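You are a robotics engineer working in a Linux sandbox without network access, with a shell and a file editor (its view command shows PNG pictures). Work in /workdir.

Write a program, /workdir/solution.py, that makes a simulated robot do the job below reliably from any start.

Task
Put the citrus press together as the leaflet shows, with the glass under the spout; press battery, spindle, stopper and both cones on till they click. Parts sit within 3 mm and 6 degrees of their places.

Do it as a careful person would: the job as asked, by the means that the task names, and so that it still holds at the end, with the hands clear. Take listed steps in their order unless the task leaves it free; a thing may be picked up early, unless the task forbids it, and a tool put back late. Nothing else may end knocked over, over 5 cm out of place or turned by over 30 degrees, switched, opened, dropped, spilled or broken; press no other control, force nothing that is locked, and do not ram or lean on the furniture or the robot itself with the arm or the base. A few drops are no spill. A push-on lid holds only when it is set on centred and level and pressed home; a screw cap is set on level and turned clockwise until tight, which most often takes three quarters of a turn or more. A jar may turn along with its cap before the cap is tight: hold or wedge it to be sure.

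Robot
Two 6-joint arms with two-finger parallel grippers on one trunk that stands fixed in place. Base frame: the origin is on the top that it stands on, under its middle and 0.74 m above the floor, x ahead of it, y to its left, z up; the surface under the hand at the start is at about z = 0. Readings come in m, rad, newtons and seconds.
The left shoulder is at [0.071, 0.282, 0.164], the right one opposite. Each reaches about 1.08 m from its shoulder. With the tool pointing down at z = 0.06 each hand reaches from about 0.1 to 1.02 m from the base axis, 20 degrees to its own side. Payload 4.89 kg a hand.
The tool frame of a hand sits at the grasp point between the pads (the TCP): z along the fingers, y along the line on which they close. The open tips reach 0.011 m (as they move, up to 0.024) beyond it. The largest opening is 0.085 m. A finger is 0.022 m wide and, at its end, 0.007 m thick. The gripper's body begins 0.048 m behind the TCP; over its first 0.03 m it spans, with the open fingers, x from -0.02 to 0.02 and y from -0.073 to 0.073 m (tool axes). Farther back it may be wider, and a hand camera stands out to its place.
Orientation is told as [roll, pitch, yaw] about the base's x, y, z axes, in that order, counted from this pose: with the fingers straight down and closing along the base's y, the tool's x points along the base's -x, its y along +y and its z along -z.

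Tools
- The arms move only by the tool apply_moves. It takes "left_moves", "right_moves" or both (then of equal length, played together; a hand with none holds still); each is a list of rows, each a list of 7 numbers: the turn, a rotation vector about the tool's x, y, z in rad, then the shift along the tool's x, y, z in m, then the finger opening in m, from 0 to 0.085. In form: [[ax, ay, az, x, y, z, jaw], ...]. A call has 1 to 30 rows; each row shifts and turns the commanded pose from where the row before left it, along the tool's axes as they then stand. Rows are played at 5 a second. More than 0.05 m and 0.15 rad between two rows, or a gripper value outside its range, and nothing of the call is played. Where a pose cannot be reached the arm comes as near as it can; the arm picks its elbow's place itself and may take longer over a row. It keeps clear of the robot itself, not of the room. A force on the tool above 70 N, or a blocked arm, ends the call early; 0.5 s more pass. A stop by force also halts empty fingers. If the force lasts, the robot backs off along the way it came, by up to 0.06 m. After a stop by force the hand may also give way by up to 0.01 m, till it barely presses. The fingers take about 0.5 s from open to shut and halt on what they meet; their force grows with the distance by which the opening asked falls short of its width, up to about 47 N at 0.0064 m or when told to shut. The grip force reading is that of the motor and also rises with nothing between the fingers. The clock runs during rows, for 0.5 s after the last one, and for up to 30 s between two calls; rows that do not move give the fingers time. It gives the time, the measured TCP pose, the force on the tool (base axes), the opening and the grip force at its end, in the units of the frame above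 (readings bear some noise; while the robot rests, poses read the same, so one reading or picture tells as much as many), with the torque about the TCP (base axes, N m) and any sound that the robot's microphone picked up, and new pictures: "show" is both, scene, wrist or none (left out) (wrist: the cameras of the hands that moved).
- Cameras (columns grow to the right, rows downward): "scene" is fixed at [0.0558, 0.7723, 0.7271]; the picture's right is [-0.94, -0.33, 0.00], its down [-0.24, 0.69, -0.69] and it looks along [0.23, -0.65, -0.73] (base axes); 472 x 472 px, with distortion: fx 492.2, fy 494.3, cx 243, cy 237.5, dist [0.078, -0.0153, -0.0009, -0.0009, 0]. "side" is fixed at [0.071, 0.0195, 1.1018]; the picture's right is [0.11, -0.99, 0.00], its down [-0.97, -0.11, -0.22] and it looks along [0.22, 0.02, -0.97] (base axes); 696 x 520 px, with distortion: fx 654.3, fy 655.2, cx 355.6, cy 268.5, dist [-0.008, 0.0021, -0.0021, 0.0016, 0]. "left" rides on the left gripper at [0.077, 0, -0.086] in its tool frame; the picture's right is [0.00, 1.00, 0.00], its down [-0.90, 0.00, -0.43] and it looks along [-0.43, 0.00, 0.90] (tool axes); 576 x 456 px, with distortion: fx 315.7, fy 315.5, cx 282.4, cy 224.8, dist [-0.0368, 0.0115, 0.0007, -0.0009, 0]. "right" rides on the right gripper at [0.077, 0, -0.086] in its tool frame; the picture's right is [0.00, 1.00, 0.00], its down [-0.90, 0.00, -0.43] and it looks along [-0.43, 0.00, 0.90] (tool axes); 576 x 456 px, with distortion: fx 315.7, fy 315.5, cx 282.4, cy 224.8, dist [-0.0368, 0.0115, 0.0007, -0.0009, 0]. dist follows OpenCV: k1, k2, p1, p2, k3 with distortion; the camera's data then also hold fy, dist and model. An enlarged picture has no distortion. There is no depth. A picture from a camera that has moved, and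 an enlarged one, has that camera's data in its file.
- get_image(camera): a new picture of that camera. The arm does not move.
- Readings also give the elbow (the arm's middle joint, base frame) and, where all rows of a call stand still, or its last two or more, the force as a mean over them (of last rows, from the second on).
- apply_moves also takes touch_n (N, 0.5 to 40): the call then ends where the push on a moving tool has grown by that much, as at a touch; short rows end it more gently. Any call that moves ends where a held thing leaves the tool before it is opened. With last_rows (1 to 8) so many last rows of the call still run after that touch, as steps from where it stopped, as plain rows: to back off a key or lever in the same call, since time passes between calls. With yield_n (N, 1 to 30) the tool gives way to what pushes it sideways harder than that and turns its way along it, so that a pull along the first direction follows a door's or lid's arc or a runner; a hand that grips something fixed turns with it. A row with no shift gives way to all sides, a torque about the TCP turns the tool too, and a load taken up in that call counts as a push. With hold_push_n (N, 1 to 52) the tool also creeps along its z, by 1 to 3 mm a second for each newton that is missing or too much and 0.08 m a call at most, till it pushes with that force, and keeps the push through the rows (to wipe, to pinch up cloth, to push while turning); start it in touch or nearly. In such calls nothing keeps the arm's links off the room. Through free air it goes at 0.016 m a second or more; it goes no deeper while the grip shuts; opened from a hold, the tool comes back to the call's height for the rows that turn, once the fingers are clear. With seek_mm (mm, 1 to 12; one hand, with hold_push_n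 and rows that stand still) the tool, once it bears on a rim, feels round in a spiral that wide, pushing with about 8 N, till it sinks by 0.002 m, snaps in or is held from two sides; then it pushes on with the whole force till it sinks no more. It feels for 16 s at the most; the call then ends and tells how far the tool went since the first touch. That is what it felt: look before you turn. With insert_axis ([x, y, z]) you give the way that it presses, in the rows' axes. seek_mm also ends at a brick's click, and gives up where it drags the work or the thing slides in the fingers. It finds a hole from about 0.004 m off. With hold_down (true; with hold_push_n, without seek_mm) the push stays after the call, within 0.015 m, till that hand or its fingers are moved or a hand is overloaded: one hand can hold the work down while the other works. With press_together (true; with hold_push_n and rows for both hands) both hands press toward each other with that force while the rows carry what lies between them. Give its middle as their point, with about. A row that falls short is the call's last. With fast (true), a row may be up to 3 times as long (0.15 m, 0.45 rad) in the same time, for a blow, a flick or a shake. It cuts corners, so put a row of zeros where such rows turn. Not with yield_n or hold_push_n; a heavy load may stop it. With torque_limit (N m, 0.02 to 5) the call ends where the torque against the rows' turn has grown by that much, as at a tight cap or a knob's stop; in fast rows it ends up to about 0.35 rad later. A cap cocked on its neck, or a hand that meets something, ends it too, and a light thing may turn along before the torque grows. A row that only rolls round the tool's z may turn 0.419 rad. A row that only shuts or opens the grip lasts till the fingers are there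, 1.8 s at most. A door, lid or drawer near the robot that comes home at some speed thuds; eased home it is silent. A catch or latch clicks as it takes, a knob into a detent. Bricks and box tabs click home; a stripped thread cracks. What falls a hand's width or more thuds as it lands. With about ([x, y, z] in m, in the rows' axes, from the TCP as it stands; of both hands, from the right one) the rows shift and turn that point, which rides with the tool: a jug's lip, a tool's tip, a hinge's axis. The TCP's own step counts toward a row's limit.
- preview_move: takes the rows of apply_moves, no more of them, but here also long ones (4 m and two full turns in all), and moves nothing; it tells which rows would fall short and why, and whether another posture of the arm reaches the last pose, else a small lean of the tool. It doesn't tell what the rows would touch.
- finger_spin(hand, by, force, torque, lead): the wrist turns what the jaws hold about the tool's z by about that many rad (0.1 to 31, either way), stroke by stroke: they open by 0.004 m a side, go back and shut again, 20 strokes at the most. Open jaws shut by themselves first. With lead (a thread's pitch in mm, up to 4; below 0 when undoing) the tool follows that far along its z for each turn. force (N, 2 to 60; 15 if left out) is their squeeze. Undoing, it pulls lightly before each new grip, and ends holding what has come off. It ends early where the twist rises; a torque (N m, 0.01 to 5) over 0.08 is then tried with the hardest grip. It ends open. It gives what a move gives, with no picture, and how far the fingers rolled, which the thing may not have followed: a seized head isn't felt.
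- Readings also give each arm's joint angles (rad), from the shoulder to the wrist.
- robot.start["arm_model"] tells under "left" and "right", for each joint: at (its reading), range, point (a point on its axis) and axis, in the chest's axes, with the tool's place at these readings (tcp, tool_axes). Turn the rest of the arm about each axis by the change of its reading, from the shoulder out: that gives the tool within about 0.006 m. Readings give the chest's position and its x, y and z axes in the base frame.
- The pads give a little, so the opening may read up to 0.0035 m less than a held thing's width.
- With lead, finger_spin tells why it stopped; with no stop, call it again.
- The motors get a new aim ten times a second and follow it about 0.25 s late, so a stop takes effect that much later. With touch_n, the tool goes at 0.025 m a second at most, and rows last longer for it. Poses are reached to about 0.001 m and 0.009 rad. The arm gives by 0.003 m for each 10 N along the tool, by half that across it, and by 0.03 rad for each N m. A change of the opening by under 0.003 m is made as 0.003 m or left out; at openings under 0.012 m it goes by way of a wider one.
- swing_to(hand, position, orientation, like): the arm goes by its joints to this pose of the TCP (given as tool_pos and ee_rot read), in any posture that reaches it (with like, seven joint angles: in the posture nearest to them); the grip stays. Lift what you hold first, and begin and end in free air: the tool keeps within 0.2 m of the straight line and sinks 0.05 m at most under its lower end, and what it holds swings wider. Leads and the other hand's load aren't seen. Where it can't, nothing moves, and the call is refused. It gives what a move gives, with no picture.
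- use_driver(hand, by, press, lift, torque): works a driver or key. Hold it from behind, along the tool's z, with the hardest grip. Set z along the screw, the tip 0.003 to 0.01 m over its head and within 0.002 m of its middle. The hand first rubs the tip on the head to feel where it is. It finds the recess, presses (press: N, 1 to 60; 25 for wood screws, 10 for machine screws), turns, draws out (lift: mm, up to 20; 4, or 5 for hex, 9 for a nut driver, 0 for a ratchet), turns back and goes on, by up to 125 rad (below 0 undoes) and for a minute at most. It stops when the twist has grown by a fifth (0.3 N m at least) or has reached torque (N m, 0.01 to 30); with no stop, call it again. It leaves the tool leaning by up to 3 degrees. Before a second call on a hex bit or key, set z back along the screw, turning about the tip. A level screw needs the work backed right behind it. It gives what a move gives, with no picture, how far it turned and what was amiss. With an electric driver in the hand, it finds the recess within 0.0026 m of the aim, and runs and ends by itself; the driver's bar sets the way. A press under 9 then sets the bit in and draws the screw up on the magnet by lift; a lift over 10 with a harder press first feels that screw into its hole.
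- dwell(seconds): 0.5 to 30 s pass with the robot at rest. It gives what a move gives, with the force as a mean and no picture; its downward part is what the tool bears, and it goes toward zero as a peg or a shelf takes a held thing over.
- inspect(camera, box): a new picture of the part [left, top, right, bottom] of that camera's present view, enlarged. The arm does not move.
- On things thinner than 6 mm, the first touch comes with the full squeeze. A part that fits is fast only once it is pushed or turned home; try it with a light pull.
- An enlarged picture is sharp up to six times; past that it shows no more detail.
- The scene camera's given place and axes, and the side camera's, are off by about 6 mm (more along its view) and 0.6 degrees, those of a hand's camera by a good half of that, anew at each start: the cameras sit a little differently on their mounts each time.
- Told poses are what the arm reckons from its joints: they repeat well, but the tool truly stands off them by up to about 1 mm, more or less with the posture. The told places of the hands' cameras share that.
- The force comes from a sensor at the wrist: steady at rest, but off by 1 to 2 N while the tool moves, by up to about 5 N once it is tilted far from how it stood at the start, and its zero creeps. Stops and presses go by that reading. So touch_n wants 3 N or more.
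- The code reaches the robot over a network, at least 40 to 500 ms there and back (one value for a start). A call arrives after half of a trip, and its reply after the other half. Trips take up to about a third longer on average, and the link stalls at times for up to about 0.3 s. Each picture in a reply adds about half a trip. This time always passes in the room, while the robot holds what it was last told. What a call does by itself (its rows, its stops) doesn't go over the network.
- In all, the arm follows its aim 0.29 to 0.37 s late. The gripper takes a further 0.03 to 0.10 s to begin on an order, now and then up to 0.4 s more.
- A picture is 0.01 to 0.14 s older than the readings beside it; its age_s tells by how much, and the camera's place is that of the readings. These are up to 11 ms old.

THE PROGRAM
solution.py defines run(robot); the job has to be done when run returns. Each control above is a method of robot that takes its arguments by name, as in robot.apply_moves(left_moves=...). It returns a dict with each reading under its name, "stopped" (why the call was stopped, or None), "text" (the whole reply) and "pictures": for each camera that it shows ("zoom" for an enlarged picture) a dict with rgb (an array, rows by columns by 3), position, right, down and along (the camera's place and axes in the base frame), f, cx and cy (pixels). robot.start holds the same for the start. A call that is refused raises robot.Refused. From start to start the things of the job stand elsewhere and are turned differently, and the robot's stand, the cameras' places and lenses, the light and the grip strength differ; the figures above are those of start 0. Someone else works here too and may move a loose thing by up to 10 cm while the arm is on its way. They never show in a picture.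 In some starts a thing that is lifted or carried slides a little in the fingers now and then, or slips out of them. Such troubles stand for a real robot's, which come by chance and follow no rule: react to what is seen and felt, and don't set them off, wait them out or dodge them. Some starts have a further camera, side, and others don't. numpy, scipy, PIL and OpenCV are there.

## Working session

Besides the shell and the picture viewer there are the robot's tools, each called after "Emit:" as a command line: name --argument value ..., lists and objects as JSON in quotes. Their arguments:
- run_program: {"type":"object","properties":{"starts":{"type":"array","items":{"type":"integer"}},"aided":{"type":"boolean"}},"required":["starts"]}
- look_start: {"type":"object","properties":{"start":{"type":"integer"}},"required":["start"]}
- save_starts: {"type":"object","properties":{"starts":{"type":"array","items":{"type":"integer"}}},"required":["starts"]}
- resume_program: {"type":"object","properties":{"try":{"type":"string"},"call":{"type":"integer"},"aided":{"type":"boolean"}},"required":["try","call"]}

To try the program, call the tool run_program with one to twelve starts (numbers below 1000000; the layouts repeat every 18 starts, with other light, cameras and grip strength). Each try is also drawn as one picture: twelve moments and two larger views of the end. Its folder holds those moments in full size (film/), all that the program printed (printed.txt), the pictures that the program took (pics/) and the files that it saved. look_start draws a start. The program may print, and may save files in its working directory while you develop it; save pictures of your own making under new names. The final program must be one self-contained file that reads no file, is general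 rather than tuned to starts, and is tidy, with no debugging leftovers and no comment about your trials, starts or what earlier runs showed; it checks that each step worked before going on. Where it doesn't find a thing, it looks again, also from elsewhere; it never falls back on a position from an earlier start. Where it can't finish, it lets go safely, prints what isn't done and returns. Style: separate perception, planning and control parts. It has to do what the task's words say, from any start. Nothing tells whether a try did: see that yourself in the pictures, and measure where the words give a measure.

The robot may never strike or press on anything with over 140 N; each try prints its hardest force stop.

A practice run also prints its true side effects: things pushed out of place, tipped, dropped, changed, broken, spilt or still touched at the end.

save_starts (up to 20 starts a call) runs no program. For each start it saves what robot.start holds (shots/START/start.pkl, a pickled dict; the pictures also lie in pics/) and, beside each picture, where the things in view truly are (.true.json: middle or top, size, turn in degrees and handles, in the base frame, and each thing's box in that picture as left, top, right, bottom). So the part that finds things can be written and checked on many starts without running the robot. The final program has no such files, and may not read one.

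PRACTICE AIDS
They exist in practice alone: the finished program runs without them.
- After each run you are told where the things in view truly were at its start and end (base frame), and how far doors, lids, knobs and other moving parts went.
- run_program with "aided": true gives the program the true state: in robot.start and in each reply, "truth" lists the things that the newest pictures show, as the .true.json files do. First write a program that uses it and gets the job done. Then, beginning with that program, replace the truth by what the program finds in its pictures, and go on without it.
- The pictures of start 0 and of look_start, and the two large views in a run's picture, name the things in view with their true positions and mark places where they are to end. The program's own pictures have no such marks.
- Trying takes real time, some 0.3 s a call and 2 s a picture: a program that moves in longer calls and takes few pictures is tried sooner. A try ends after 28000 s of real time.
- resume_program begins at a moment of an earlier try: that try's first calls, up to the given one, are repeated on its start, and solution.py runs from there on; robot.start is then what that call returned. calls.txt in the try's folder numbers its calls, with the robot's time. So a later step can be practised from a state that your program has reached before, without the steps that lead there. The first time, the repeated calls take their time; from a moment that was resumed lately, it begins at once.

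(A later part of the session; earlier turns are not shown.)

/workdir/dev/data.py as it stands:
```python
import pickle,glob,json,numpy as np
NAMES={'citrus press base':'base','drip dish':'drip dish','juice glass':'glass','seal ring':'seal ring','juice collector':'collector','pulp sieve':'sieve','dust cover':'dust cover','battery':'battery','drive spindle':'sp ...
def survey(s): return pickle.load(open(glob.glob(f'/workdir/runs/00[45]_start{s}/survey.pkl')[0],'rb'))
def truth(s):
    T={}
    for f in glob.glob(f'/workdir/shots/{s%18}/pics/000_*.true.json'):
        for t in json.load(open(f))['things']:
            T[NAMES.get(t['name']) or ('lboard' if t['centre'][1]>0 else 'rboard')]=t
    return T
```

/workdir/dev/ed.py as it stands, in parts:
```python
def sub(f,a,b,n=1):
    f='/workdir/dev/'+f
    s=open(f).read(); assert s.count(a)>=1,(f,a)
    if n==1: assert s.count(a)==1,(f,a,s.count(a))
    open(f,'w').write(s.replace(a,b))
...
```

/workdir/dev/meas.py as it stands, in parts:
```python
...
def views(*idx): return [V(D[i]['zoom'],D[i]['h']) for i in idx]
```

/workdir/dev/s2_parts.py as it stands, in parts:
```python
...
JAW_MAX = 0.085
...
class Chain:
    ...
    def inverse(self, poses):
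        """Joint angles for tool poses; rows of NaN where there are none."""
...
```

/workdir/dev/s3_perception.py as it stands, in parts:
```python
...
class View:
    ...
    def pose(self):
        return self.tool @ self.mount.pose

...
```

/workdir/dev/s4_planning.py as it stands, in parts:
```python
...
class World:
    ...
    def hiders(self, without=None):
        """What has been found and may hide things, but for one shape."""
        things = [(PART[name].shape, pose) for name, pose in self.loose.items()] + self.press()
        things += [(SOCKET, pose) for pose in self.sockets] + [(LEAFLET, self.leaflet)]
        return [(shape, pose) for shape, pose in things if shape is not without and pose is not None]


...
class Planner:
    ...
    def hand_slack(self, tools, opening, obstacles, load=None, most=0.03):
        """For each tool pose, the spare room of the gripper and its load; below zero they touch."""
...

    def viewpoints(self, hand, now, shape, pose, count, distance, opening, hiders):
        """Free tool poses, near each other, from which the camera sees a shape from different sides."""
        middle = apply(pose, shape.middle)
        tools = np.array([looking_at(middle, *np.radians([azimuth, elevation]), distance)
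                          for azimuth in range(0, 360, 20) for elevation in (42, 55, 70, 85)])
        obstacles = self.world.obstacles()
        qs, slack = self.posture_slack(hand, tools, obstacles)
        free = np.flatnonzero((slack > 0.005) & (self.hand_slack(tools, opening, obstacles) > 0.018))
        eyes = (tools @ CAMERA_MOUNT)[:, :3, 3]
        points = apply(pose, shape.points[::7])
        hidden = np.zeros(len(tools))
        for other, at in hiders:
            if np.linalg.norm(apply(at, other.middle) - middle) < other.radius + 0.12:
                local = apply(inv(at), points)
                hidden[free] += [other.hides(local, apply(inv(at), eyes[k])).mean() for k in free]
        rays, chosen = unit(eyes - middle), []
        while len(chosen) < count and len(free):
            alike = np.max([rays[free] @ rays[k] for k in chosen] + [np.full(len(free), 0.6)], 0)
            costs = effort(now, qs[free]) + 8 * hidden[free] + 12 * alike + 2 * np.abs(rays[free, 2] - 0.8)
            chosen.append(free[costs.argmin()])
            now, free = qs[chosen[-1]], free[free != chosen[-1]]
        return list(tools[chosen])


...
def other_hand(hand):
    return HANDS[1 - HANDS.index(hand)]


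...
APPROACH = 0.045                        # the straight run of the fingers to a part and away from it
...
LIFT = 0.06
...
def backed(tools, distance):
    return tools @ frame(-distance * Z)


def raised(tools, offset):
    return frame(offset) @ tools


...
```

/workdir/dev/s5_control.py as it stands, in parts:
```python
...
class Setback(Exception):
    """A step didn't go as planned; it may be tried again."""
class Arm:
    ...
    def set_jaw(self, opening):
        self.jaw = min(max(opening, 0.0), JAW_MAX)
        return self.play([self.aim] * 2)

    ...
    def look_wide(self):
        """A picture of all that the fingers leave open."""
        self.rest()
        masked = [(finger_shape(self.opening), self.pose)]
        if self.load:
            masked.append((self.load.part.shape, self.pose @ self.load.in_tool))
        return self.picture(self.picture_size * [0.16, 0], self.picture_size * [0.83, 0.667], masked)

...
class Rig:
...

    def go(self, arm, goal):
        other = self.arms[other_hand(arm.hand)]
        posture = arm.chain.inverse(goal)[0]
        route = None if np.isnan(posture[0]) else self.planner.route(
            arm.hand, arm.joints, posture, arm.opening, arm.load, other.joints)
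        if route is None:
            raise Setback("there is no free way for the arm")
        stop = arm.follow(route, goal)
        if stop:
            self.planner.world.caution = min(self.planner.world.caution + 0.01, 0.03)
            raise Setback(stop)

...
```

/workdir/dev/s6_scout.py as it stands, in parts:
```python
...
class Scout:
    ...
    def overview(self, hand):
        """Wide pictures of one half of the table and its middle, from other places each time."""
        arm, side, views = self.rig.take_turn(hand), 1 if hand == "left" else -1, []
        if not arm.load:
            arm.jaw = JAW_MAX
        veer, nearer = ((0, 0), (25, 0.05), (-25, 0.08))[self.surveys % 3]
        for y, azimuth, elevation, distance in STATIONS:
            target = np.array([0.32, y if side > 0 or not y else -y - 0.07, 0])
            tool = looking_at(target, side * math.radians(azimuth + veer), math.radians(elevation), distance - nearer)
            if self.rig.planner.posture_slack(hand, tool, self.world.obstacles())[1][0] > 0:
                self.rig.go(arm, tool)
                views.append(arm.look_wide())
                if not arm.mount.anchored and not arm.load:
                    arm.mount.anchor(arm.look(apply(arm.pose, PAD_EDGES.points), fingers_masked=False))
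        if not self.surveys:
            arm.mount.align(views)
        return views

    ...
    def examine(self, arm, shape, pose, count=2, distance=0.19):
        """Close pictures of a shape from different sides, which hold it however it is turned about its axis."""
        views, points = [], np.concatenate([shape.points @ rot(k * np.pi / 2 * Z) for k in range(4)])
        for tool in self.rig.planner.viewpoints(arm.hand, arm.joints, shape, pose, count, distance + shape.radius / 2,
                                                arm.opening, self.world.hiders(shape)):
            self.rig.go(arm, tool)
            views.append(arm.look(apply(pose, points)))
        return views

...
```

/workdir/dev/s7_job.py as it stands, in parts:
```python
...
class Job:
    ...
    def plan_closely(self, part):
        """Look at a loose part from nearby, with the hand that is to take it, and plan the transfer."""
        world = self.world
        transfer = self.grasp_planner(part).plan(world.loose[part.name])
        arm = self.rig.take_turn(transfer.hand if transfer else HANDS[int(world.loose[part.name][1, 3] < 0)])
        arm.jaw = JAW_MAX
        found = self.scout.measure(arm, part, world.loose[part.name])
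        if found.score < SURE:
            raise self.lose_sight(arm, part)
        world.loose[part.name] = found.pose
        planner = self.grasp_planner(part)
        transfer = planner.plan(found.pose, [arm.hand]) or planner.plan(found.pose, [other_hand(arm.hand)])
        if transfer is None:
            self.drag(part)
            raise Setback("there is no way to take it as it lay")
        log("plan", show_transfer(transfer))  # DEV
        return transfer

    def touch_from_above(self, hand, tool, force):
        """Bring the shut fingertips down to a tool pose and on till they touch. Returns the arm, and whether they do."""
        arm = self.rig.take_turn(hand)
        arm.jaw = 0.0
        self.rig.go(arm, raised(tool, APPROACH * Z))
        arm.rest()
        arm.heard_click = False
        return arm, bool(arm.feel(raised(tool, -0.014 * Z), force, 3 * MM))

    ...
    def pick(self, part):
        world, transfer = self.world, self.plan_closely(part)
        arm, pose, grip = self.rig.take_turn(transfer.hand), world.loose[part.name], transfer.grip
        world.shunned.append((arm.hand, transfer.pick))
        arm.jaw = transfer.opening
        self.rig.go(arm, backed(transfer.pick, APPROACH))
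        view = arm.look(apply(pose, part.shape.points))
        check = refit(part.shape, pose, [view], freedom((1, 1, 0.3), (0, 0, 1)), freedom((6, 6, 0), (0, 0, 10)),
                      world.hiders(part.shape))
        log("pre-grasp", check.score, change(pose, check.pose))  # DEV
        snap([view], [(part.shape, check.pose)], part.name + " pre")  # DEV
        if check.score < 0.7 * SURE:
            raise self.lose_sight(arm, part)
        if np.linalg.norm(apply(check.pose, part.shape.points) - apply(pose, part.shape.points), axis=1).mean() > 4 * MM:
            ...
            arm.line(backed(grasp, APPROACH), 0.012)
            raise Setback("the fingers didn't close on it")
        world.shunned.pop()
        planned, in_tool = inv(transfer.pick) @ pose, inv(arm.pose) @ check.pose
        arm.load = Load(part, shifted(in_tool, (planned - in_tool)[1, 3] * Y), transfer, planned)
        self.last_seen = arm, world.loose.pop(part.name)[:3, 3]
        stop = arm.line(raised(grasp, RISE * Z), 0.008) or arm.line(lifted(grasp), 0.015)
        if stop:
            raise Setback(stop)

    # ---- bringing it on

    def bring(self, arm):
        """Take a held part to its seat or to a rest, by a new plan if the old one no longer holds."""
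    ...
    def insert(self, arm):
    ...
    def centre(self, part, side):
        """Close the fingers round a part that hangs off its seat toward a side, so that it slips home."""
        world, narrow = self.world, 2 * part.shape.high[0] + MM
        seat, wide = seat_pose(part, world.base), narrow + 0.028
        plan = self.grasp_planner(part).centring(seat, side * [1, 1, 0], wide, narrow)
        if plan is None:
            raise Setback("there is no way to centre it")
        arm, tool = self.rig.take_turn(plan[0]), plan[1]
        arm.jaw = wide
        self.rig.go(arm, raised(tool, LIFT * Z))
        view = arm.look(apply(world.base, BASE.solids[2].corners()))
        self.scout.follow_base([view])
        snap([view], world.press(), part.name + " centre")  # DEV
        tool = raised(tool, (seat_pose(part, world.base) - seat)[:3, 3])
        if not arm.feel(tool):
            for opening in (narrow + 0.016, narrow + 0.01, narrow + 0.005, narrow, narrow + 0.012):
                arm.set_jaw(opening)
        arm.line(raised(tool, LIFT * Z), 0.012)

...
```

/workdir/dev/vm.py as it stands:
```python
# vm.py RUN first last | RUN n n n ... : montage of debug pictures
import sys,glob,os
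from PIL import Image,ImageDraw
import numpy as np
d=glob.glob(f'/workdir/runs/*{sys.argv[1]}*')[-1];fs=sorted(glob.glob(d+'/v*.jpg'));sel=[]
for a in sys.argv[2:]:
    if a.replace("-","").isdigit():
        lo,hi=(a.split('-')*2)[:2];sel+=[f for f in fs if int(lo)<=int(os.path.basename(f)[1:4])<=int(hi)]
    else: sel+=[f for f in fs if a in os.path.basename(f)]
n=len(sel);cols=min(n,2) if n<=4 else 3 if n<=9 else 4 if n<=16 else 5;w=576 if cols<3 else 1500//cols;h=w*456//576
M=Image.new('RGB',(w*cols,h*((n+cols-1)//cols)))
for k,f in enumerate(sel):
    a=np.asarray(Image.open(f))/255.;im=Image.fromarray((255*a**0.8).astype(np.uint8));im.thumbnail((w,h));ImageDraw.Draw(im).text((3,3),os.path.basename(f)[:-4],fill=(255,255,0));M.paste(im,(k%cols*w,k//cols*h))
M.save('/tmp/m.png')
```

View /workdir/runs/031_start87/film.png

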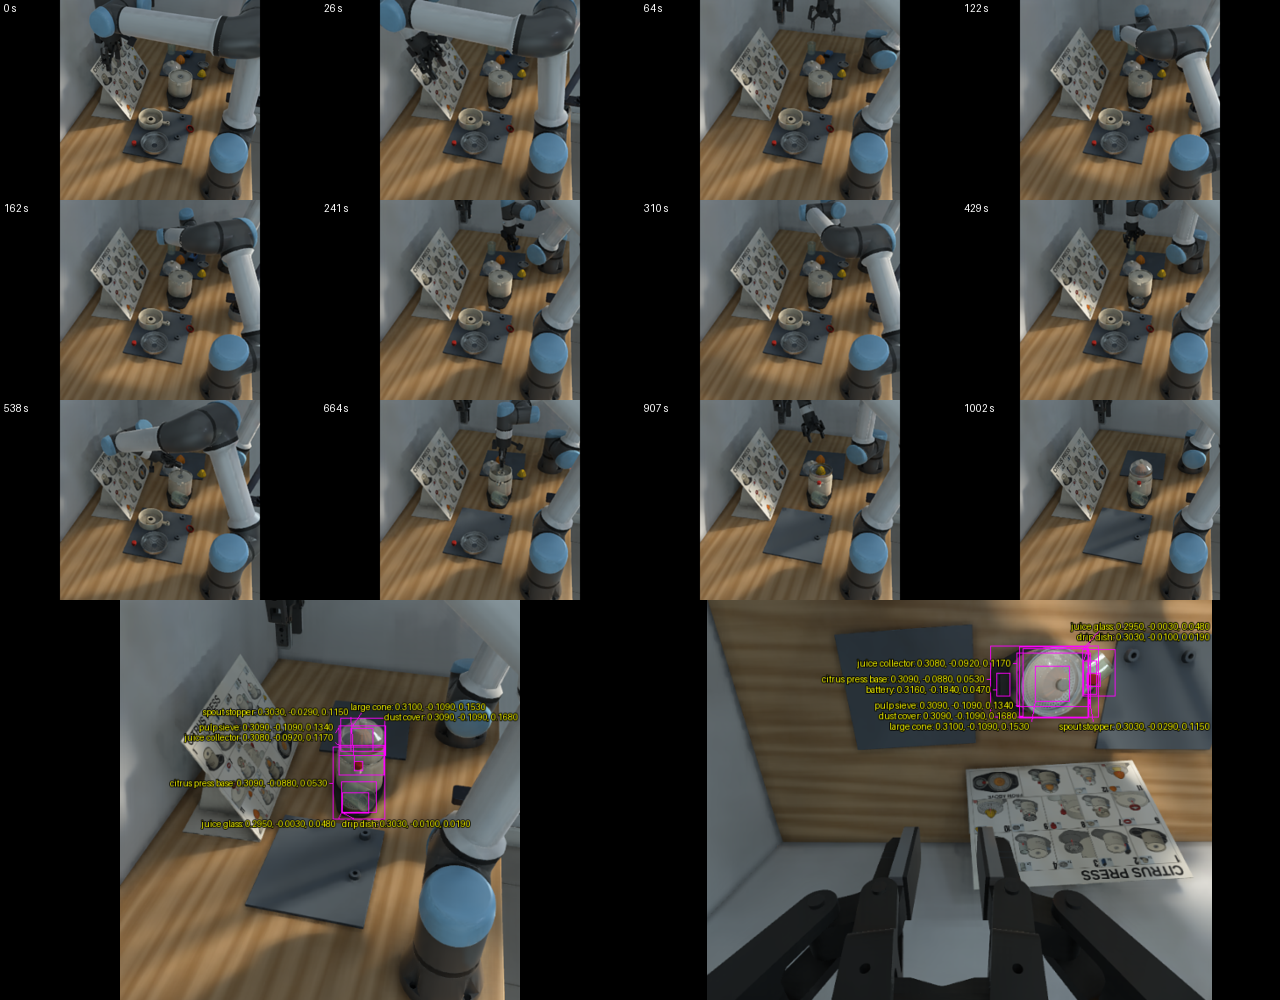

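```bash
cd /workdir && sed -n '/===== spindle/,/===== seal/p' runs/031_start87/log.txt | cut -c1-170 | grep -v ' @$'; awk '$1>=228 && $1<=262' runs/031_start87/trace.txt | cut -c1-230; ls runs/031_start87/*spindle*.jpg | xargs -n1 basename | tr '\n' ' '; python3 dev/vm.py 031_start87 spindle_search spindle_look spindle_hover spindle_pre
```

```text
 220   458 ===== spindle
 227   484 close look 0.61 [337.5  36.   11.7] tilt 96.0 yaw -20.1 d[ 0.4 -0.8  0.1] r[ 0.1 -0.  -0.8]
 227   484 plan left 12.9 w10 open 15 tilt 36/60 seat
 228   494 SETBACK stopped in row 22 (left hand): the held thing left the tool; the commanded pose is now the measured one
 234   512 close look 0.72 [337.6  36.3  11.9] tilt 96.0 yaw -20.1 d[0.  0.2 0.2] r[-0.   0.   0.1]
 234   512 plan left 13.4 w10 open 15 tilt 36/60 seat
 237   521 pre-grasp 0.60 d[-0.5 -0.3 -0.1] r[-0.  -0.   0.1]
 244   534 in hand 0.49 75 d[ 0.4  0.4 -0.1] r[-0.3  0.9  0.5]
 244   534 base 0.78 69 d[-1.4 -0.9 -0.2] r[ 0.   0.  -0.2]
 247   538 in hand 0.47 76 d[-0.1  0.   0.1] r[-0.   0.3  0. ]
 247   538 base 0.72 201 d[0.2 0.1 0.2] r[0.  0.  0.1]
 249   542 touch at [-0.09  0.2  -0.  ] force [-1.2  4.6 -3. ]
 251   545 ===== seal ring
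228 left 23 {} jaw 15.0 open 16.0 grip 2 pos [257.6  43.8  64.9] err [ 7.69 -9.25  2.48] F [-1.6  0.3 -0.3] {'stopped': 'stopped in row 22 (left hand): the held thing left the tool; the commanded pose is now the measured one'}
229 left 2 {} jaw 85.0 open 85.1 grip 0 pos [269.1  55.5 119.5] err [-0.25 -0.21 -0.43] F [-1.7  0.8 -0.5] 
230 left 2 {} jaw 85.0 open 85.1 grip 0 pos [269.1  55.5 119.5] err [-0.25 -0.21 -0.43] F [-1.8  0.8 -0.4] 
232 left 14 {} jaw 85.0 open 85.1 grip 0 pos [315.   54.7 126.2] err [0.58 0.44 0.04] F [-0.5  1.4 -1.6] 
233 left 2 {} jaw 85.0 open 85.1 grip 0 pos [315.   54.7 126.1] err [ 0.58  0.44 -0.06] F [-0.7  1.3 -1.3] 
235 left 13 {} jaw 15.0 open 14.8 grip 0 pos [249.1  52.9  63.1] err [-0.83 -0.22  0.53] F [-1.8  0.7  0. ] 
236 left 2 {} jaw 15.0 open 14.8 grip 0 pos [249.2  52.9  62.9] err [-0.73 -0.22  0.33] F [-1.8  0.7  0. ] 
238 left 10 {'touch_n': 6.0} jaw 15.0 open 14.8 grip 0 pos [275.3  48.   27.3] err [-0.08  0.28  1.27] F [-2.1  0.7  0.5] {'stopped': 'stopped in row 10 (left hand): touch'}
239 left 2 {} jaw 0.0 open 9.5 grip 52 pos [275.4  48.   27.3] err [0.1 0.  0. ] F [-1.9  0.3  0.2] 
240 left 3 {} jaw 0.0 open 9.5 grip 52 pos [274.8  48.   47.4] err [-0.58  0.28 -0.63] F [-1.3  1.  -0.9] 
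241 left 4 {} jaw 0.0 open 9.5 grip 52 pos [248.7  53.2  84.5] err [-0.7   0.51  0.06] F [-1.3  0.7 -1. ] 
242 left 14 {} jaw 0.0 open 9.5 grip 52 pos [ 330.  -100.5  227. ] err [-0.09  0.49  0.14] F [ 0.9  2.3 -1. ] 
243 left 2 {} jaw 0.0 open 9.5 grip 52 pos [ 330.1 -100.4  226.9] err [0.01 0.59 0.04] F [ 0.6  2.3 -0.9] 
245 left 10 {'touch_n': 6.0} jaw 0.0 open 9.5 grip 51 pos [ 329.6 -101.3  178. ] err [-0.97  0.24  0.43] F [ 0.9  2.7 -0.6] 
246 left 2 {} jaw 0.0 open 9.5 grip 52 pos [ 329.5 -101.3  178.2] err [-1.07  0.24  0.63] F [ 1.   2.7 -0.8] 
248 left 2 {'touch_n': 6.0} jaw 0.0 open 9.5 grip 52 pos [ 331.8 -101.5  168.6] err [ 0.51 -0.2  -1.  ] F [ 0.8  2.8 -1.2] 
249 left 10 {'touch_n': 6} jaw 0.0 open 9.5 grip 52 pos [ 331.2 -101.1  149.6] err [-0.09  0.2   8.  ] F [-1.2  4.6 -3. ] {'stopped': 'stopped in row 9 (left hand): touch', 'heard': 'snap'}
250 left 2 {} jaw 18.0 open 18.5 grip 0 pos [ 332.2 -100.8  150.4] err [1.  0.3 0.8] F [ 0.2  2.5 -0.7] 
251 left 4 {} jaw 18.0 open 18.5 grip 0 pos [369.2 -88.2 171.7] err [0.54 0.18 0.66] F [ 0.4  2.6 -0.4] 
252 left 7 {} jaw 85.0 open 85.1 grip 0 pos [222.7 153.9 126.2] err [ 0.61 -0.17  1.12] F [ 0.9 -0.3 -0.4] 
253 left 2 {} jaw 85.0 open 85.1 grip 0 pos [222.8 153.7 126.2] err [ 0.71 -0.37  1.12] F [ 0.9 -0.2 -0.4] 
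255 left 20 {} jaw 85.0 open 85.1 grip 0 pos [225.6 145.4 123.9] err [-0.63 -0.36 -0.14] F [-0.8 -0.2 -0.3] 
256 left 2 {} jaw 85.0 open 85.1 grip 0 pos [225.6 145.3 123.9] err [-0.63 -0.46 -0.14] F [-0.5 -0.1 -0.4] 
258 left 14 {} jaw 85.0 open 85.1 grip 0 pos [194.  127.  119.8] err [0.07 0.34 0.05] F [ 0.  -1.7  0.4] 
259 left 2 {} jaw 85.0 open 85.1 grip 0 pos [194.  127.2 119.7] err [ 0.07  0.54 -0.05] F [ 0.  -1.7  0.5] 
261 left 11 {} jaw 21.0 open 20.4 grip 0 pos [224.1 172.7  75.9] err [-0.28 -0.51 -0.1 ] F [ 0.5 -0.6 -0.2] 
262 left 2 {} jaw 21.0 open 20.4 grip 0 pos [224.3 173.   76.1] err [-0.08 -0.21  0.1 ] F [ 0.4 -0.3 -0.3] 
v043_227_spindle_look.jpg v044_227_spindle_look.jpg v045_234_spindle_look.jpg v046_234_spindle_look.jpg v047_237_spindle_pre.jpg v048_244_spindle_hover.jpg v049_247_spindle_hover.jpg 
```

View /tmp/m.png

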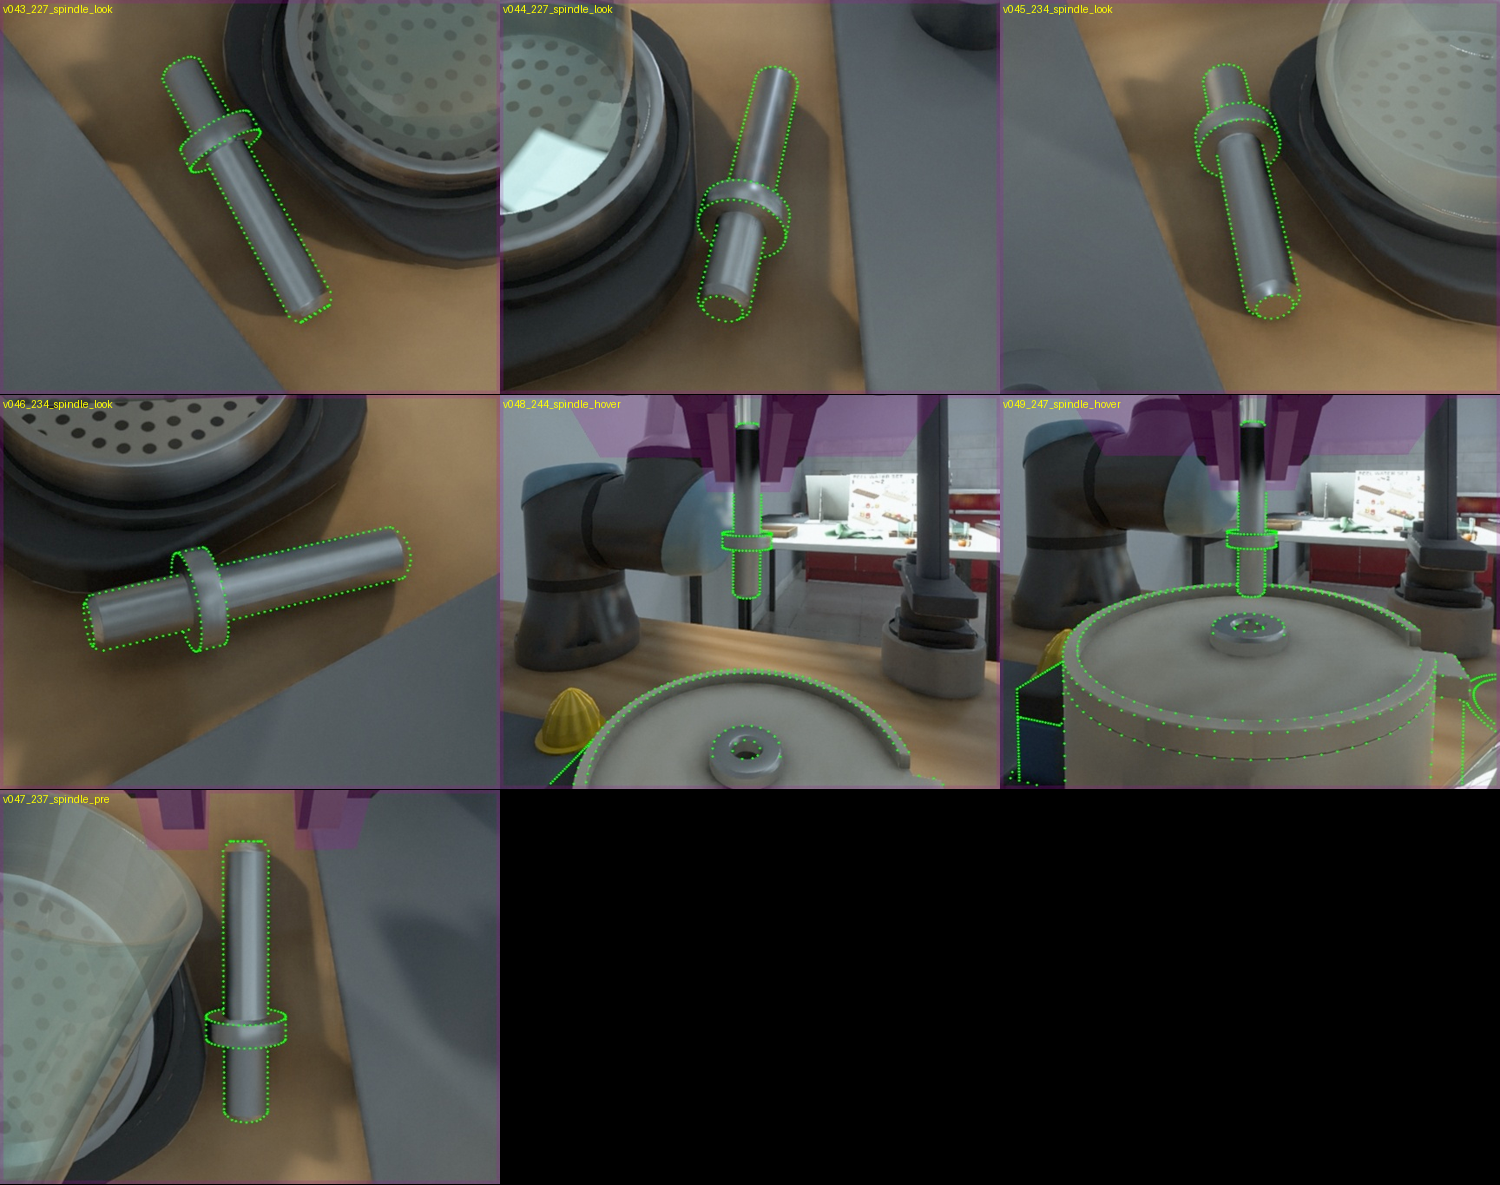

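```bash
cd /workdir && for d in runs/02[2-9]* runs/031*; do [ -f $d/trace.txt ] && awk -v d=$(basename $d) '/left the tool/ {print d, $1, $2, "rows", $3, "| before:", prev} {prev=$5" "$6" "$7" "$8" "$9" "$10" "$11}' $d/trace.txt; done | cut -c1-120; sed -n '/===== small cone/,/===== dust/p' runs/031_start85/log.txt | grep -E 'touch|press|seek|====' | cut -c1-120; sed -n '/===== battery/,/===== drip/p' runs/031_start84/log.txt | grep -v ' @$' | tail -n +17 | cut -c1-150; cat dev/load.py dev/ed.py
```

```text
024_start54 122 right rows 3 | before: jaw 56.0 open 65.2 grip 51 pos
026_start65 113 right rows 3 | before: jaw 51.0 open 54.7 grip 19 pos
027_start65 227 left rows 25 | before: jaw 0.0 open 9.9 grip 49 pos
029_start72 202 left rows 3 | before: jaw 0.0 open 9.6 grip 46 pos
029_start72 251 left rows 30 | before: jaw 0.0 open 6.4 grip 45 pos
029_start72 447 right rows 3 | before: jaw 10.0 open 19.6 grip 37 pos
029_start73 86 right rows 23 | before: jaw 56.0 open 66.1 grip 34 pos
029_start73 109 right rows 5 | before: jaw 56.0 open 65.2 grip 40 pos
029_start75 109 left rows 28 | before: jaw 56.0 open 65.2 grip 46 pos
029_start75 390 right rows 9 | before: jaw 47.0 open 56.0 grip 48 pos
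031_start85 57 right rows 3 | before: jaw 30.0 open 40.0 grip 35 pos
031_start85 80 right rows 21 | before: jaw 30.0 open 40.0 grip 35 pos
031_start86 58 right rows 3 | before: jaw 30.0 open 40.0 grip 43 pos
031_start87 79 left rows 21 | before: jaw 30.0 open 40.0 grip 47 pos
031_start87 152 left rows 3 | before: jaw 56.0 open 65.2 grip 51 pos
031_start87 228 left rows 23 | before: jaw 85.0 open 85.1 grip 0 pos
031_start89 104 left rows 3 | before: jaw 56.0 open 65.3 grip 35 pos
 495  1014 ===== small cone
 516  1051 touch at [ 0.86 -0.64  0.84] force [ 0.7 -0.4  1.3]
 517  1053 press 15 at [ 0.86 -0.54  0.74] force [ 0.7 -0.5  1.2] False
 518  1055 press 25 at [ 0.96 -0.84  0.44] force [ 0.6 -0.5  0.9] False
 519  1058 press 36 at [ 0.76 -0.64 -1.96] force [ 1.2 -1.4 -1.3] True
 521  1061 ===== large cone
 542  1102 touch at [ 0.45 -0.08  0.18] force [ 1.3 -3.7 -0.5]
 543  1104 press 15 at [0.45 0.02 0.08] force [ 1.8 -3.8  0.6] False
 544  1106 press 25 at [ 0.35  0.12 -1.92] force [ 0.9 -5.2 -1.5] False
 545  1109 press 36 at [ 0.65  0.22 -8.72] force [-0.1 -0.4 24.9] False
 559  1140 ===== dust cover
  45    70 glass 0.50 [ 440.8 -341.6    8.7] tilt 0.0 yaw 0.0
  51   112 settled 0.53 [ 315.8 -377.9   18.3] tilt 90.0 yaw 31.8
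  51   112 close look 0.51 [ 315.8 -377.9   18.3] tilt 90.0 yaw 31.8 d[-0.   0.2 -0.9] r[ 0.  -0.  -0.2]
  51   112 plan right 8.0 w40 open 55 tilt 0/0 rest [407.4 -47.4  10. ] tilt 90.0 yaw 95.5
  54   128 pre-grasp 0.66 d[ 0.2 -0.7 -0.1] r[-0.  -0.  -0.1]
  62   146 in hand 0.88 74 d[-0.3  0.1  0.3] r[ 0.1  0.1 -0.1]
  64   150 down at [0.6  0.07 0.36] force [0.5 0.5 0.5]
  72   165 settled 0.54 [408.2 -47.5  10.4] tilt 90.0 yaw -44.5
  72   165 close look 0.58 [408.2 -47.5  10.4] tilt 90.0 yaw -44.5 d[ 0.2 -0.2 -0. ] r[-0.2  0.1  0.1]
  72   165 plan right 6.3 w40 open 55 tilt 40/50 seat
  75   175 pre-grasp 0.67 d[-0.3  0.4  0.1] r[-0. -0. -0.]
  77   180 SETBACK the fingers don't get to it
  83   191 close look 0.66 [408.3 -47.6  10.9] tilt 90.0 yaw -44.9 d[ 0.2 -0.1  0.5] r[ 0.  -0.  -0.1]
  83   191 plan right 7.8 w40 open 55 tilt 40/50 seat
  86   199 pre-grasp 0.67 d[-0.4  0.3 -0.1] r[-0.  -0.  -0.1]
  93   213 in hand 0.37 72 d[-0.  -0.2  0.4] r[-0.  -0.2  0. ]
  93   213 base 0.72 155 d[-0.1 -0.6 -0. ] r[ 0.   0.  -0.2]
  96   217 in hand 0.33 71 d[-0.2 -0.1 -0. ] r[ 0.  -0.2 -0. ]
  96   217 base 0.75 306 d[0.  0.1 0.1] r[ 0.   0.  -0.2]
  98   220 touch at [ 0.15  0.1  28.33] force [-1.6 -1.4  1. ]
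  99   222 firmer at [-0.25 -0.2  28.03] force [-1.7 -1.6  0.6]
 100   228 seek at [-1.55 -0.7  -0.77] True
 102   231 ===== drip dish
import sys,types,pickle,time
def load(*files):
    m=types.ModuleType('sol');sys.modules['sol']=m
    for f in files: exec(compile(open('/workdir/dev/'+f).read(),f,'exec'),m.__dict__)
    return m
import glob,os
M=load(*[os.path.basename(f) for f in sorted(glob.glob('/workdir/dev/s[1-9]*_*.py'))])
globals().update({k:v for k,v in M.__dict__.items() if not k.startswith('__')})
from data import *
np.set_printoptions(precision=2,suppress=True,linewidth=170)
def survey_views(s):
    mounts={h:Mount() for h in HANDS};V=[];out=pickle.load(open('/workdir/dev/mounts.pkl','rb'))
    for d in survey(s): v=View(d['p'],mounts[d['h']],d['T'],[(finger_shape(d['jaw']),d['T'])]);v.h=d['h'];V.append(v)
    for h in HANDS: mounts[h].pose=CAMERA_MOUNT@out[s,h,'tool',0][0]
    return V
M.log=M.snap=M.keep=M.change=M.where=M.show_transfer=lambda *a,**k:None
def draw(v,things,col=(0,255,0),im=None):
    im=v.rgb.copy() if im is None else im
    for sh,T in things:
        for p in v.outline(sh,T,max(0.0015,sh.radius/40)).pixels: cv2.circle(im,(int(p[0]*8),int(p[1]*8)),5,col,-1,cv2.LINE_AA,3)
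    return im
ORDER=['small cone','large cone','battery','seal ring','stopper','collector','sieve','drip dish','dust cover','S','spindle','glass']
SC={}
def survey_world(s,fresh=False):
    fn=f'/tmp/world{s}.pkl'
    w=World()
    if os.path.exists(fn) and not fresh: w.__dict__.update(pickle.load(open(fn,'rb')));return w
    V=survey_views(s);w.base=find_base(V).pose
    known=w.press();w.boards=find_boards(V,known);w.leaflet=find_leaflet(V,known);known.append((LEAFLET,w.leaflet))
    for n in ORDER:
        if n=='S': w.sockets=find_sockets(V,known,w.boards);known+=[(SOCKET,p) for p in w.sockets];continue
        f=find_part(PART[n],V,known);SC[n]=round(f.score*100)
        if f.score<1.25*SURE or 'ALL' in os.environ: f=Scout(None,w).find_fallen(PART[n],V,TABLE,f.pose);SC[n]='%d>%d'%(SC[n],f.score*100)
        w.loose[n]=f.pose;known.append((PART[n].shape,w.loose[n]))
    w.right_end=min(-0.58,find_right_end(V)+0.012,min(b[1,3] for b in w.boards)-0.36)
    pickle.dump(w.__dict__,open(fn,'wb'));return w
def start_of(s): return pickle.load(open(f'/workdir/shots/{s%18}/start.pkl','rb'))
def unpickle(f):
    out=[]
    with open(f,'rb') as h:
        try:
            while True: out.append(pickle.load(h))
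        except (EOFError,pickle.UnpicklingError): return out
def rundir(run): return sorted(glob.glob(f'/workdir/runs/*{run}*'))[0]
def kept(run,label='',calls=(0,9999)):
    K=[k for k in unpickle(rundir(run)+'/kept.pkl') if label in k['label'] and calls[0]<=k['call']<=calls[1]]
    for k in K:
        V=[]
        for d in k['views']:
            m=Mount();m.pose=d['mount']
            V.append(View(dict(rgb=cv2.imdecode(d['png'],1),f=d['f'],cx=d['c'][0],cy=d['c'][1]),m,d['tool'],[]));V[-1].open_area=cv2.imdecode(d['open'],0)
        k['views']=V
    return K
def state(run,call):
    st=[s for s in unpickle(rundir(run)+'/states.pkl') if s['call']<=call][-1];w=World();w.__dict__.update(st['world']);return w,Planner(w,st['start']),st
def where(p): return "%s tilt %.1f yaw %.1f" % (p[:3, 3] / MM, np.degrees(angle_between(p[:3, 2], Z)), np.degrees(heading(p[:3, 0])))
def show(ims,cols=2,f='/tmp/m.png'):
    ims=[i[::-1,::-1] for i in ims]
    while len(ims)%cols: ims.append(0*ims[0])
    cv2.imwrite(f,np.vstack([np.hstack(ims[i:i+cols]) for i in range(0,len(ims),cols)])[...,::-1])
def sub(f,a,b,n=1):
    f='/workdir/dev/'+f
    s=open(f).read(); assert s.count(a)>=1,(f,a)
    if n==1: assert s.count(a)==1,(f,a,s.count(a))
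    open(f,'w').write(s.replace(a,b))
def cut(f,a,b,new):
    f='/workdir/dev/'+f
    s=open(f).read(); i=s.index(a); j=s.index(b,i) if b else len(s)
    open(f,'w').write(s[:i]+new+s[j:])
```

```bash
cd /workdir && awk '$1>=540 && $1<=559' runs/031_start85/log.txt | cut -c1-150; awk '$1>=542 && $1<=559' runs/031_start85/trace.txt | cut -c1-200
cat > /tmp/e.py <<'EOF'
import sys; sys.path.insert(0,'/workdir/dev')
from ed import *
# --- travel with the narrower opening
sub('s5_control.py','''    def go(self, arm, goal):
        other = self.arms[other_hand(arm.hand)]
        posture = arm.chain.inverse(goal)[0]
        route = None if np.isnan(posture[0]) else self.planner.route(
            arm.hand, arm.joints, posture, arm.opening, arm.load, other.joints)
''','''    def go(self, arm, goal, opening=None):
        """Move to a tool pose. Empty fingers that are to have another opening there travel with the narrower one."""
        other, changes = self.arms[other_hand(arm.hand)], opening is not None and not arm.load
        if changes and opening < arm.jaw:
            arm.set_jaw(opening)
        posture = arm.chain.inverse(goal)[0]
        route = None if np.isnan(posture[0]) else self.planner.route(
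            arm.hand, arm.joints, posture, arm.opening, arm.load, other.joints)
''')
sub('s5_control.py','''            raise Setback(stop)

    def unfold''','''            raise Setback(stop)
        if changes and opening > arm.jaw:
            arm.set_jaw(opening)

    def unfold''')
sub('s6_scout.py','''        if not arm.load:
            arm.jaw = JAW_MAX
        veer''','''        veer''')
sub('s6_scout.py','''                self.rig.go(arm, tool)
                views.append(arm.look_wide())''','''                self.rig.go(arm, tool, JAW_MAX)
                views.append(arm.look_wide())''')
sub('s6_scout.py','''                                                arm.opening, self.world.hiders(shape)):
            self.rig.go(arm, tool)''','''                                                self.world.hiders(shape)):
            self.rig.go(arm, tool, JAW_MAX)''')
sub('s4_planning.py','count, distance, opening, hiders):','count, distance, hiders):')
sub('s4_planning.py','(self.hand_slack(tools, opening, obstacles) > 0.018))','(self.hand_slack(tools, JAW_MAX, obstacles) > 0.018))')
sub('s7_job.py','''        arm.jaw = JAW_MAX
        found = self.scout.measure''','''        found = self.scout.measure''')
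sub('s7_job.py','''        arm.jaw = 0.0
        self.rig.go(arm, raised(tool, APPROACH * Z))''','''        self.rig.go(arm, raised(tool, APPROACH * Z), 0.0)''')
sub('s7_job.py','''        arm.jaw = transfer.opening
        self.rig.go(arm, backed(transfer.pick, APPROACH))''','''        self.rig.go(arm, backed(transfer.pick, APPROACH), transfer.opening)''')
sub('s7_job.py','''        arm.jaw = wide
        self.rig.go(arm, raised(tool, LIFT * Z))''','''        self.rig.go(arm, raised(tool, LIFT * Z), wide)''')
EOF
python3 /tmp/e.py; grep -n "jaw" dev/s[67]*.py
```

```text
 540  1097 in hand 0.72 74 d[-0.  -0.1  0.1] r[0.1 0.  0. ]
 540  1097 base 0.50 235 d[ 0.1 -0.1 -0. ] r[ 0.  0. -0.]
 542  1102 touch at [ 0.45 -0.08  0.18] force [ 1.3 -3.7 -0.5]
 543  1104 press 15 at [0.45 0.02 0.08] force [ 1.8 -3.8  0.6] False
 544  1106 press 25 at [ 0.35  0.12 -1.92] force [ 0.9 -5.2 -1.5] False
 545  1109 press 36 at [ 0.65  0.22 -8.72] force [-0.1 -0.4 24.9] False
 547  1112 @
 553  1121 base 0.53 166 d[ 0.2 -0.2  0.1] r[0.  0.  0.3]
 553  1121 seated 0.57 [ -0.2   0.  129.3] tilt 0.1 yaw -0.0
 558  1138 fingertips 32 at [ 0.34  0.61 -5.61] [-5.5 -7.2 30.4] True
 559  1140 ===== dust cover
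 559  1140 @
542 left 15 {'touch_n': 6} jaw 47.0 open 58.0 grip 36 pos [244.6 -64.5 151.4] err [ 0.45 -0.08  8.18] F [ 1.3 -3.7 -0.5] {'stopped': 'stopped in row 15 (left hand): touch'}
543 left 6 {'touch_n': 15} jaw 47.0 open 58.0 grip 36 pos [244.6 -64.4 151.3] err [ 0.    0.1  11.33] F [ 1.8 -3.8  0.6] {'stopped': 'stopped in row 6 (left hand): touch'}
544 left 8 {'touch_n': 25} jaw 47.0 open 58.0 grip 35 pos [244.5 -64.3 149.3] err [-0.1   0.1  12.83] F [ 0.9 -5.2 -1.5] {'stopped': 'stopped in row 8 (left hand): touch'}
545 left 9 {'touch_n': 36} jaw 47.0 open 57.6 grip 35 pos [244.8 -64.2 142.5] err [0.3  0.1  9.88] F [-0.1 -0.4 24.9] 
546 left 2 {} jaw 65.0 open 65.7 grip 0 pos [244.8 -64.2 142.7] err [ 0.3   0.1  10.08] F [ 0.1  0.  -0.5] 
547 left 4 {} jaw 65.0 open 65.7 grip 0 pos [243.7 -63.5 177.3] err [-0.68  1.34 -0.32] F [0.6 0.  0. ] 
548 left 3 {} jaw 65.0 open 65.3 grip 0 pos [254.5 -72.3 279.4] err [ 0.01  0.69 -0.22] F [ 0.6 -0.6 -0.2] 
549 left 2 {} jaw 65.0 open 65.7 grip 0 pos [254.3 -72.4 279.8] err [-0.19  0.59  0.18] F [ 0.6 -0.7 -0.2] 
551 left 21 {} jaw 65.0 open 65.7 grip 0 pos [263.  -71.  278.4] err [-0.04  0.26 -0.34] F [ 1.   0.2 -0.3] 
552 left 2 {} jaw 65.0 open 65.7 grip 0 pos [262.9 -71.  278.3] err [-0.14  0.26 -0.44] F [ 1.   0.2 -0.9] 
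554 left 26 {} jaw 65.0 open 65.3 grip 0 pos [361.4 285.4 578. ] err [-0.42 -0.8   0.64] F [ 0.3 -1.3 -0.5] 
555 right 10 {} jaw 0.0 open 0.0 grip 27 pos [246.6 -66.5 251.1] err [-0.36  0.41 -0.11] F [-0.2  0.   0.2] 
556 right 2 {} jaw 0.0 open 0.0 grip 27 pos [246.8 -66.6 251.2] err [-0.16  0.31 -0.01] F [0.  0.  0.4] 
557 right 20 {'touch_n': 6} jaw 0.0 open 0.0 grip 27 pos [247.2 -66.1 202. ] err [0.24 0.81 9.79] F [ 0.2 -0.2  0.8] {'stopped': 'stopped in row 20 (right hand): touch'}
558 right 4 {'hold_push_n': 32} jaw 0.0 open 0.0 grip 27 pos [247.3 -66.3 200.6] err [ 0.1 -0.2 -1.4] F [-5.5 -7.2 30.4] {'heard': 'snap'}
559 right 5 {} jaw 0.0 open 0.0 grip 26 pos [246.4 -67.5 237.9] err [ -0.56  -0.59 -13.31] F [ 0.  -0.1 -0.2] 
dev/s7_job.py:87:        arm.set_jaw((grip.width - grip.squeeze) * MM)
dev/s7_job.py:89:            arm.set_jaw(transfer.opening)
dev/s7_job.py:212:        arm.set_jaw(release)
dev/s7_job.py:273:                arm.set_jaw(opening)
```

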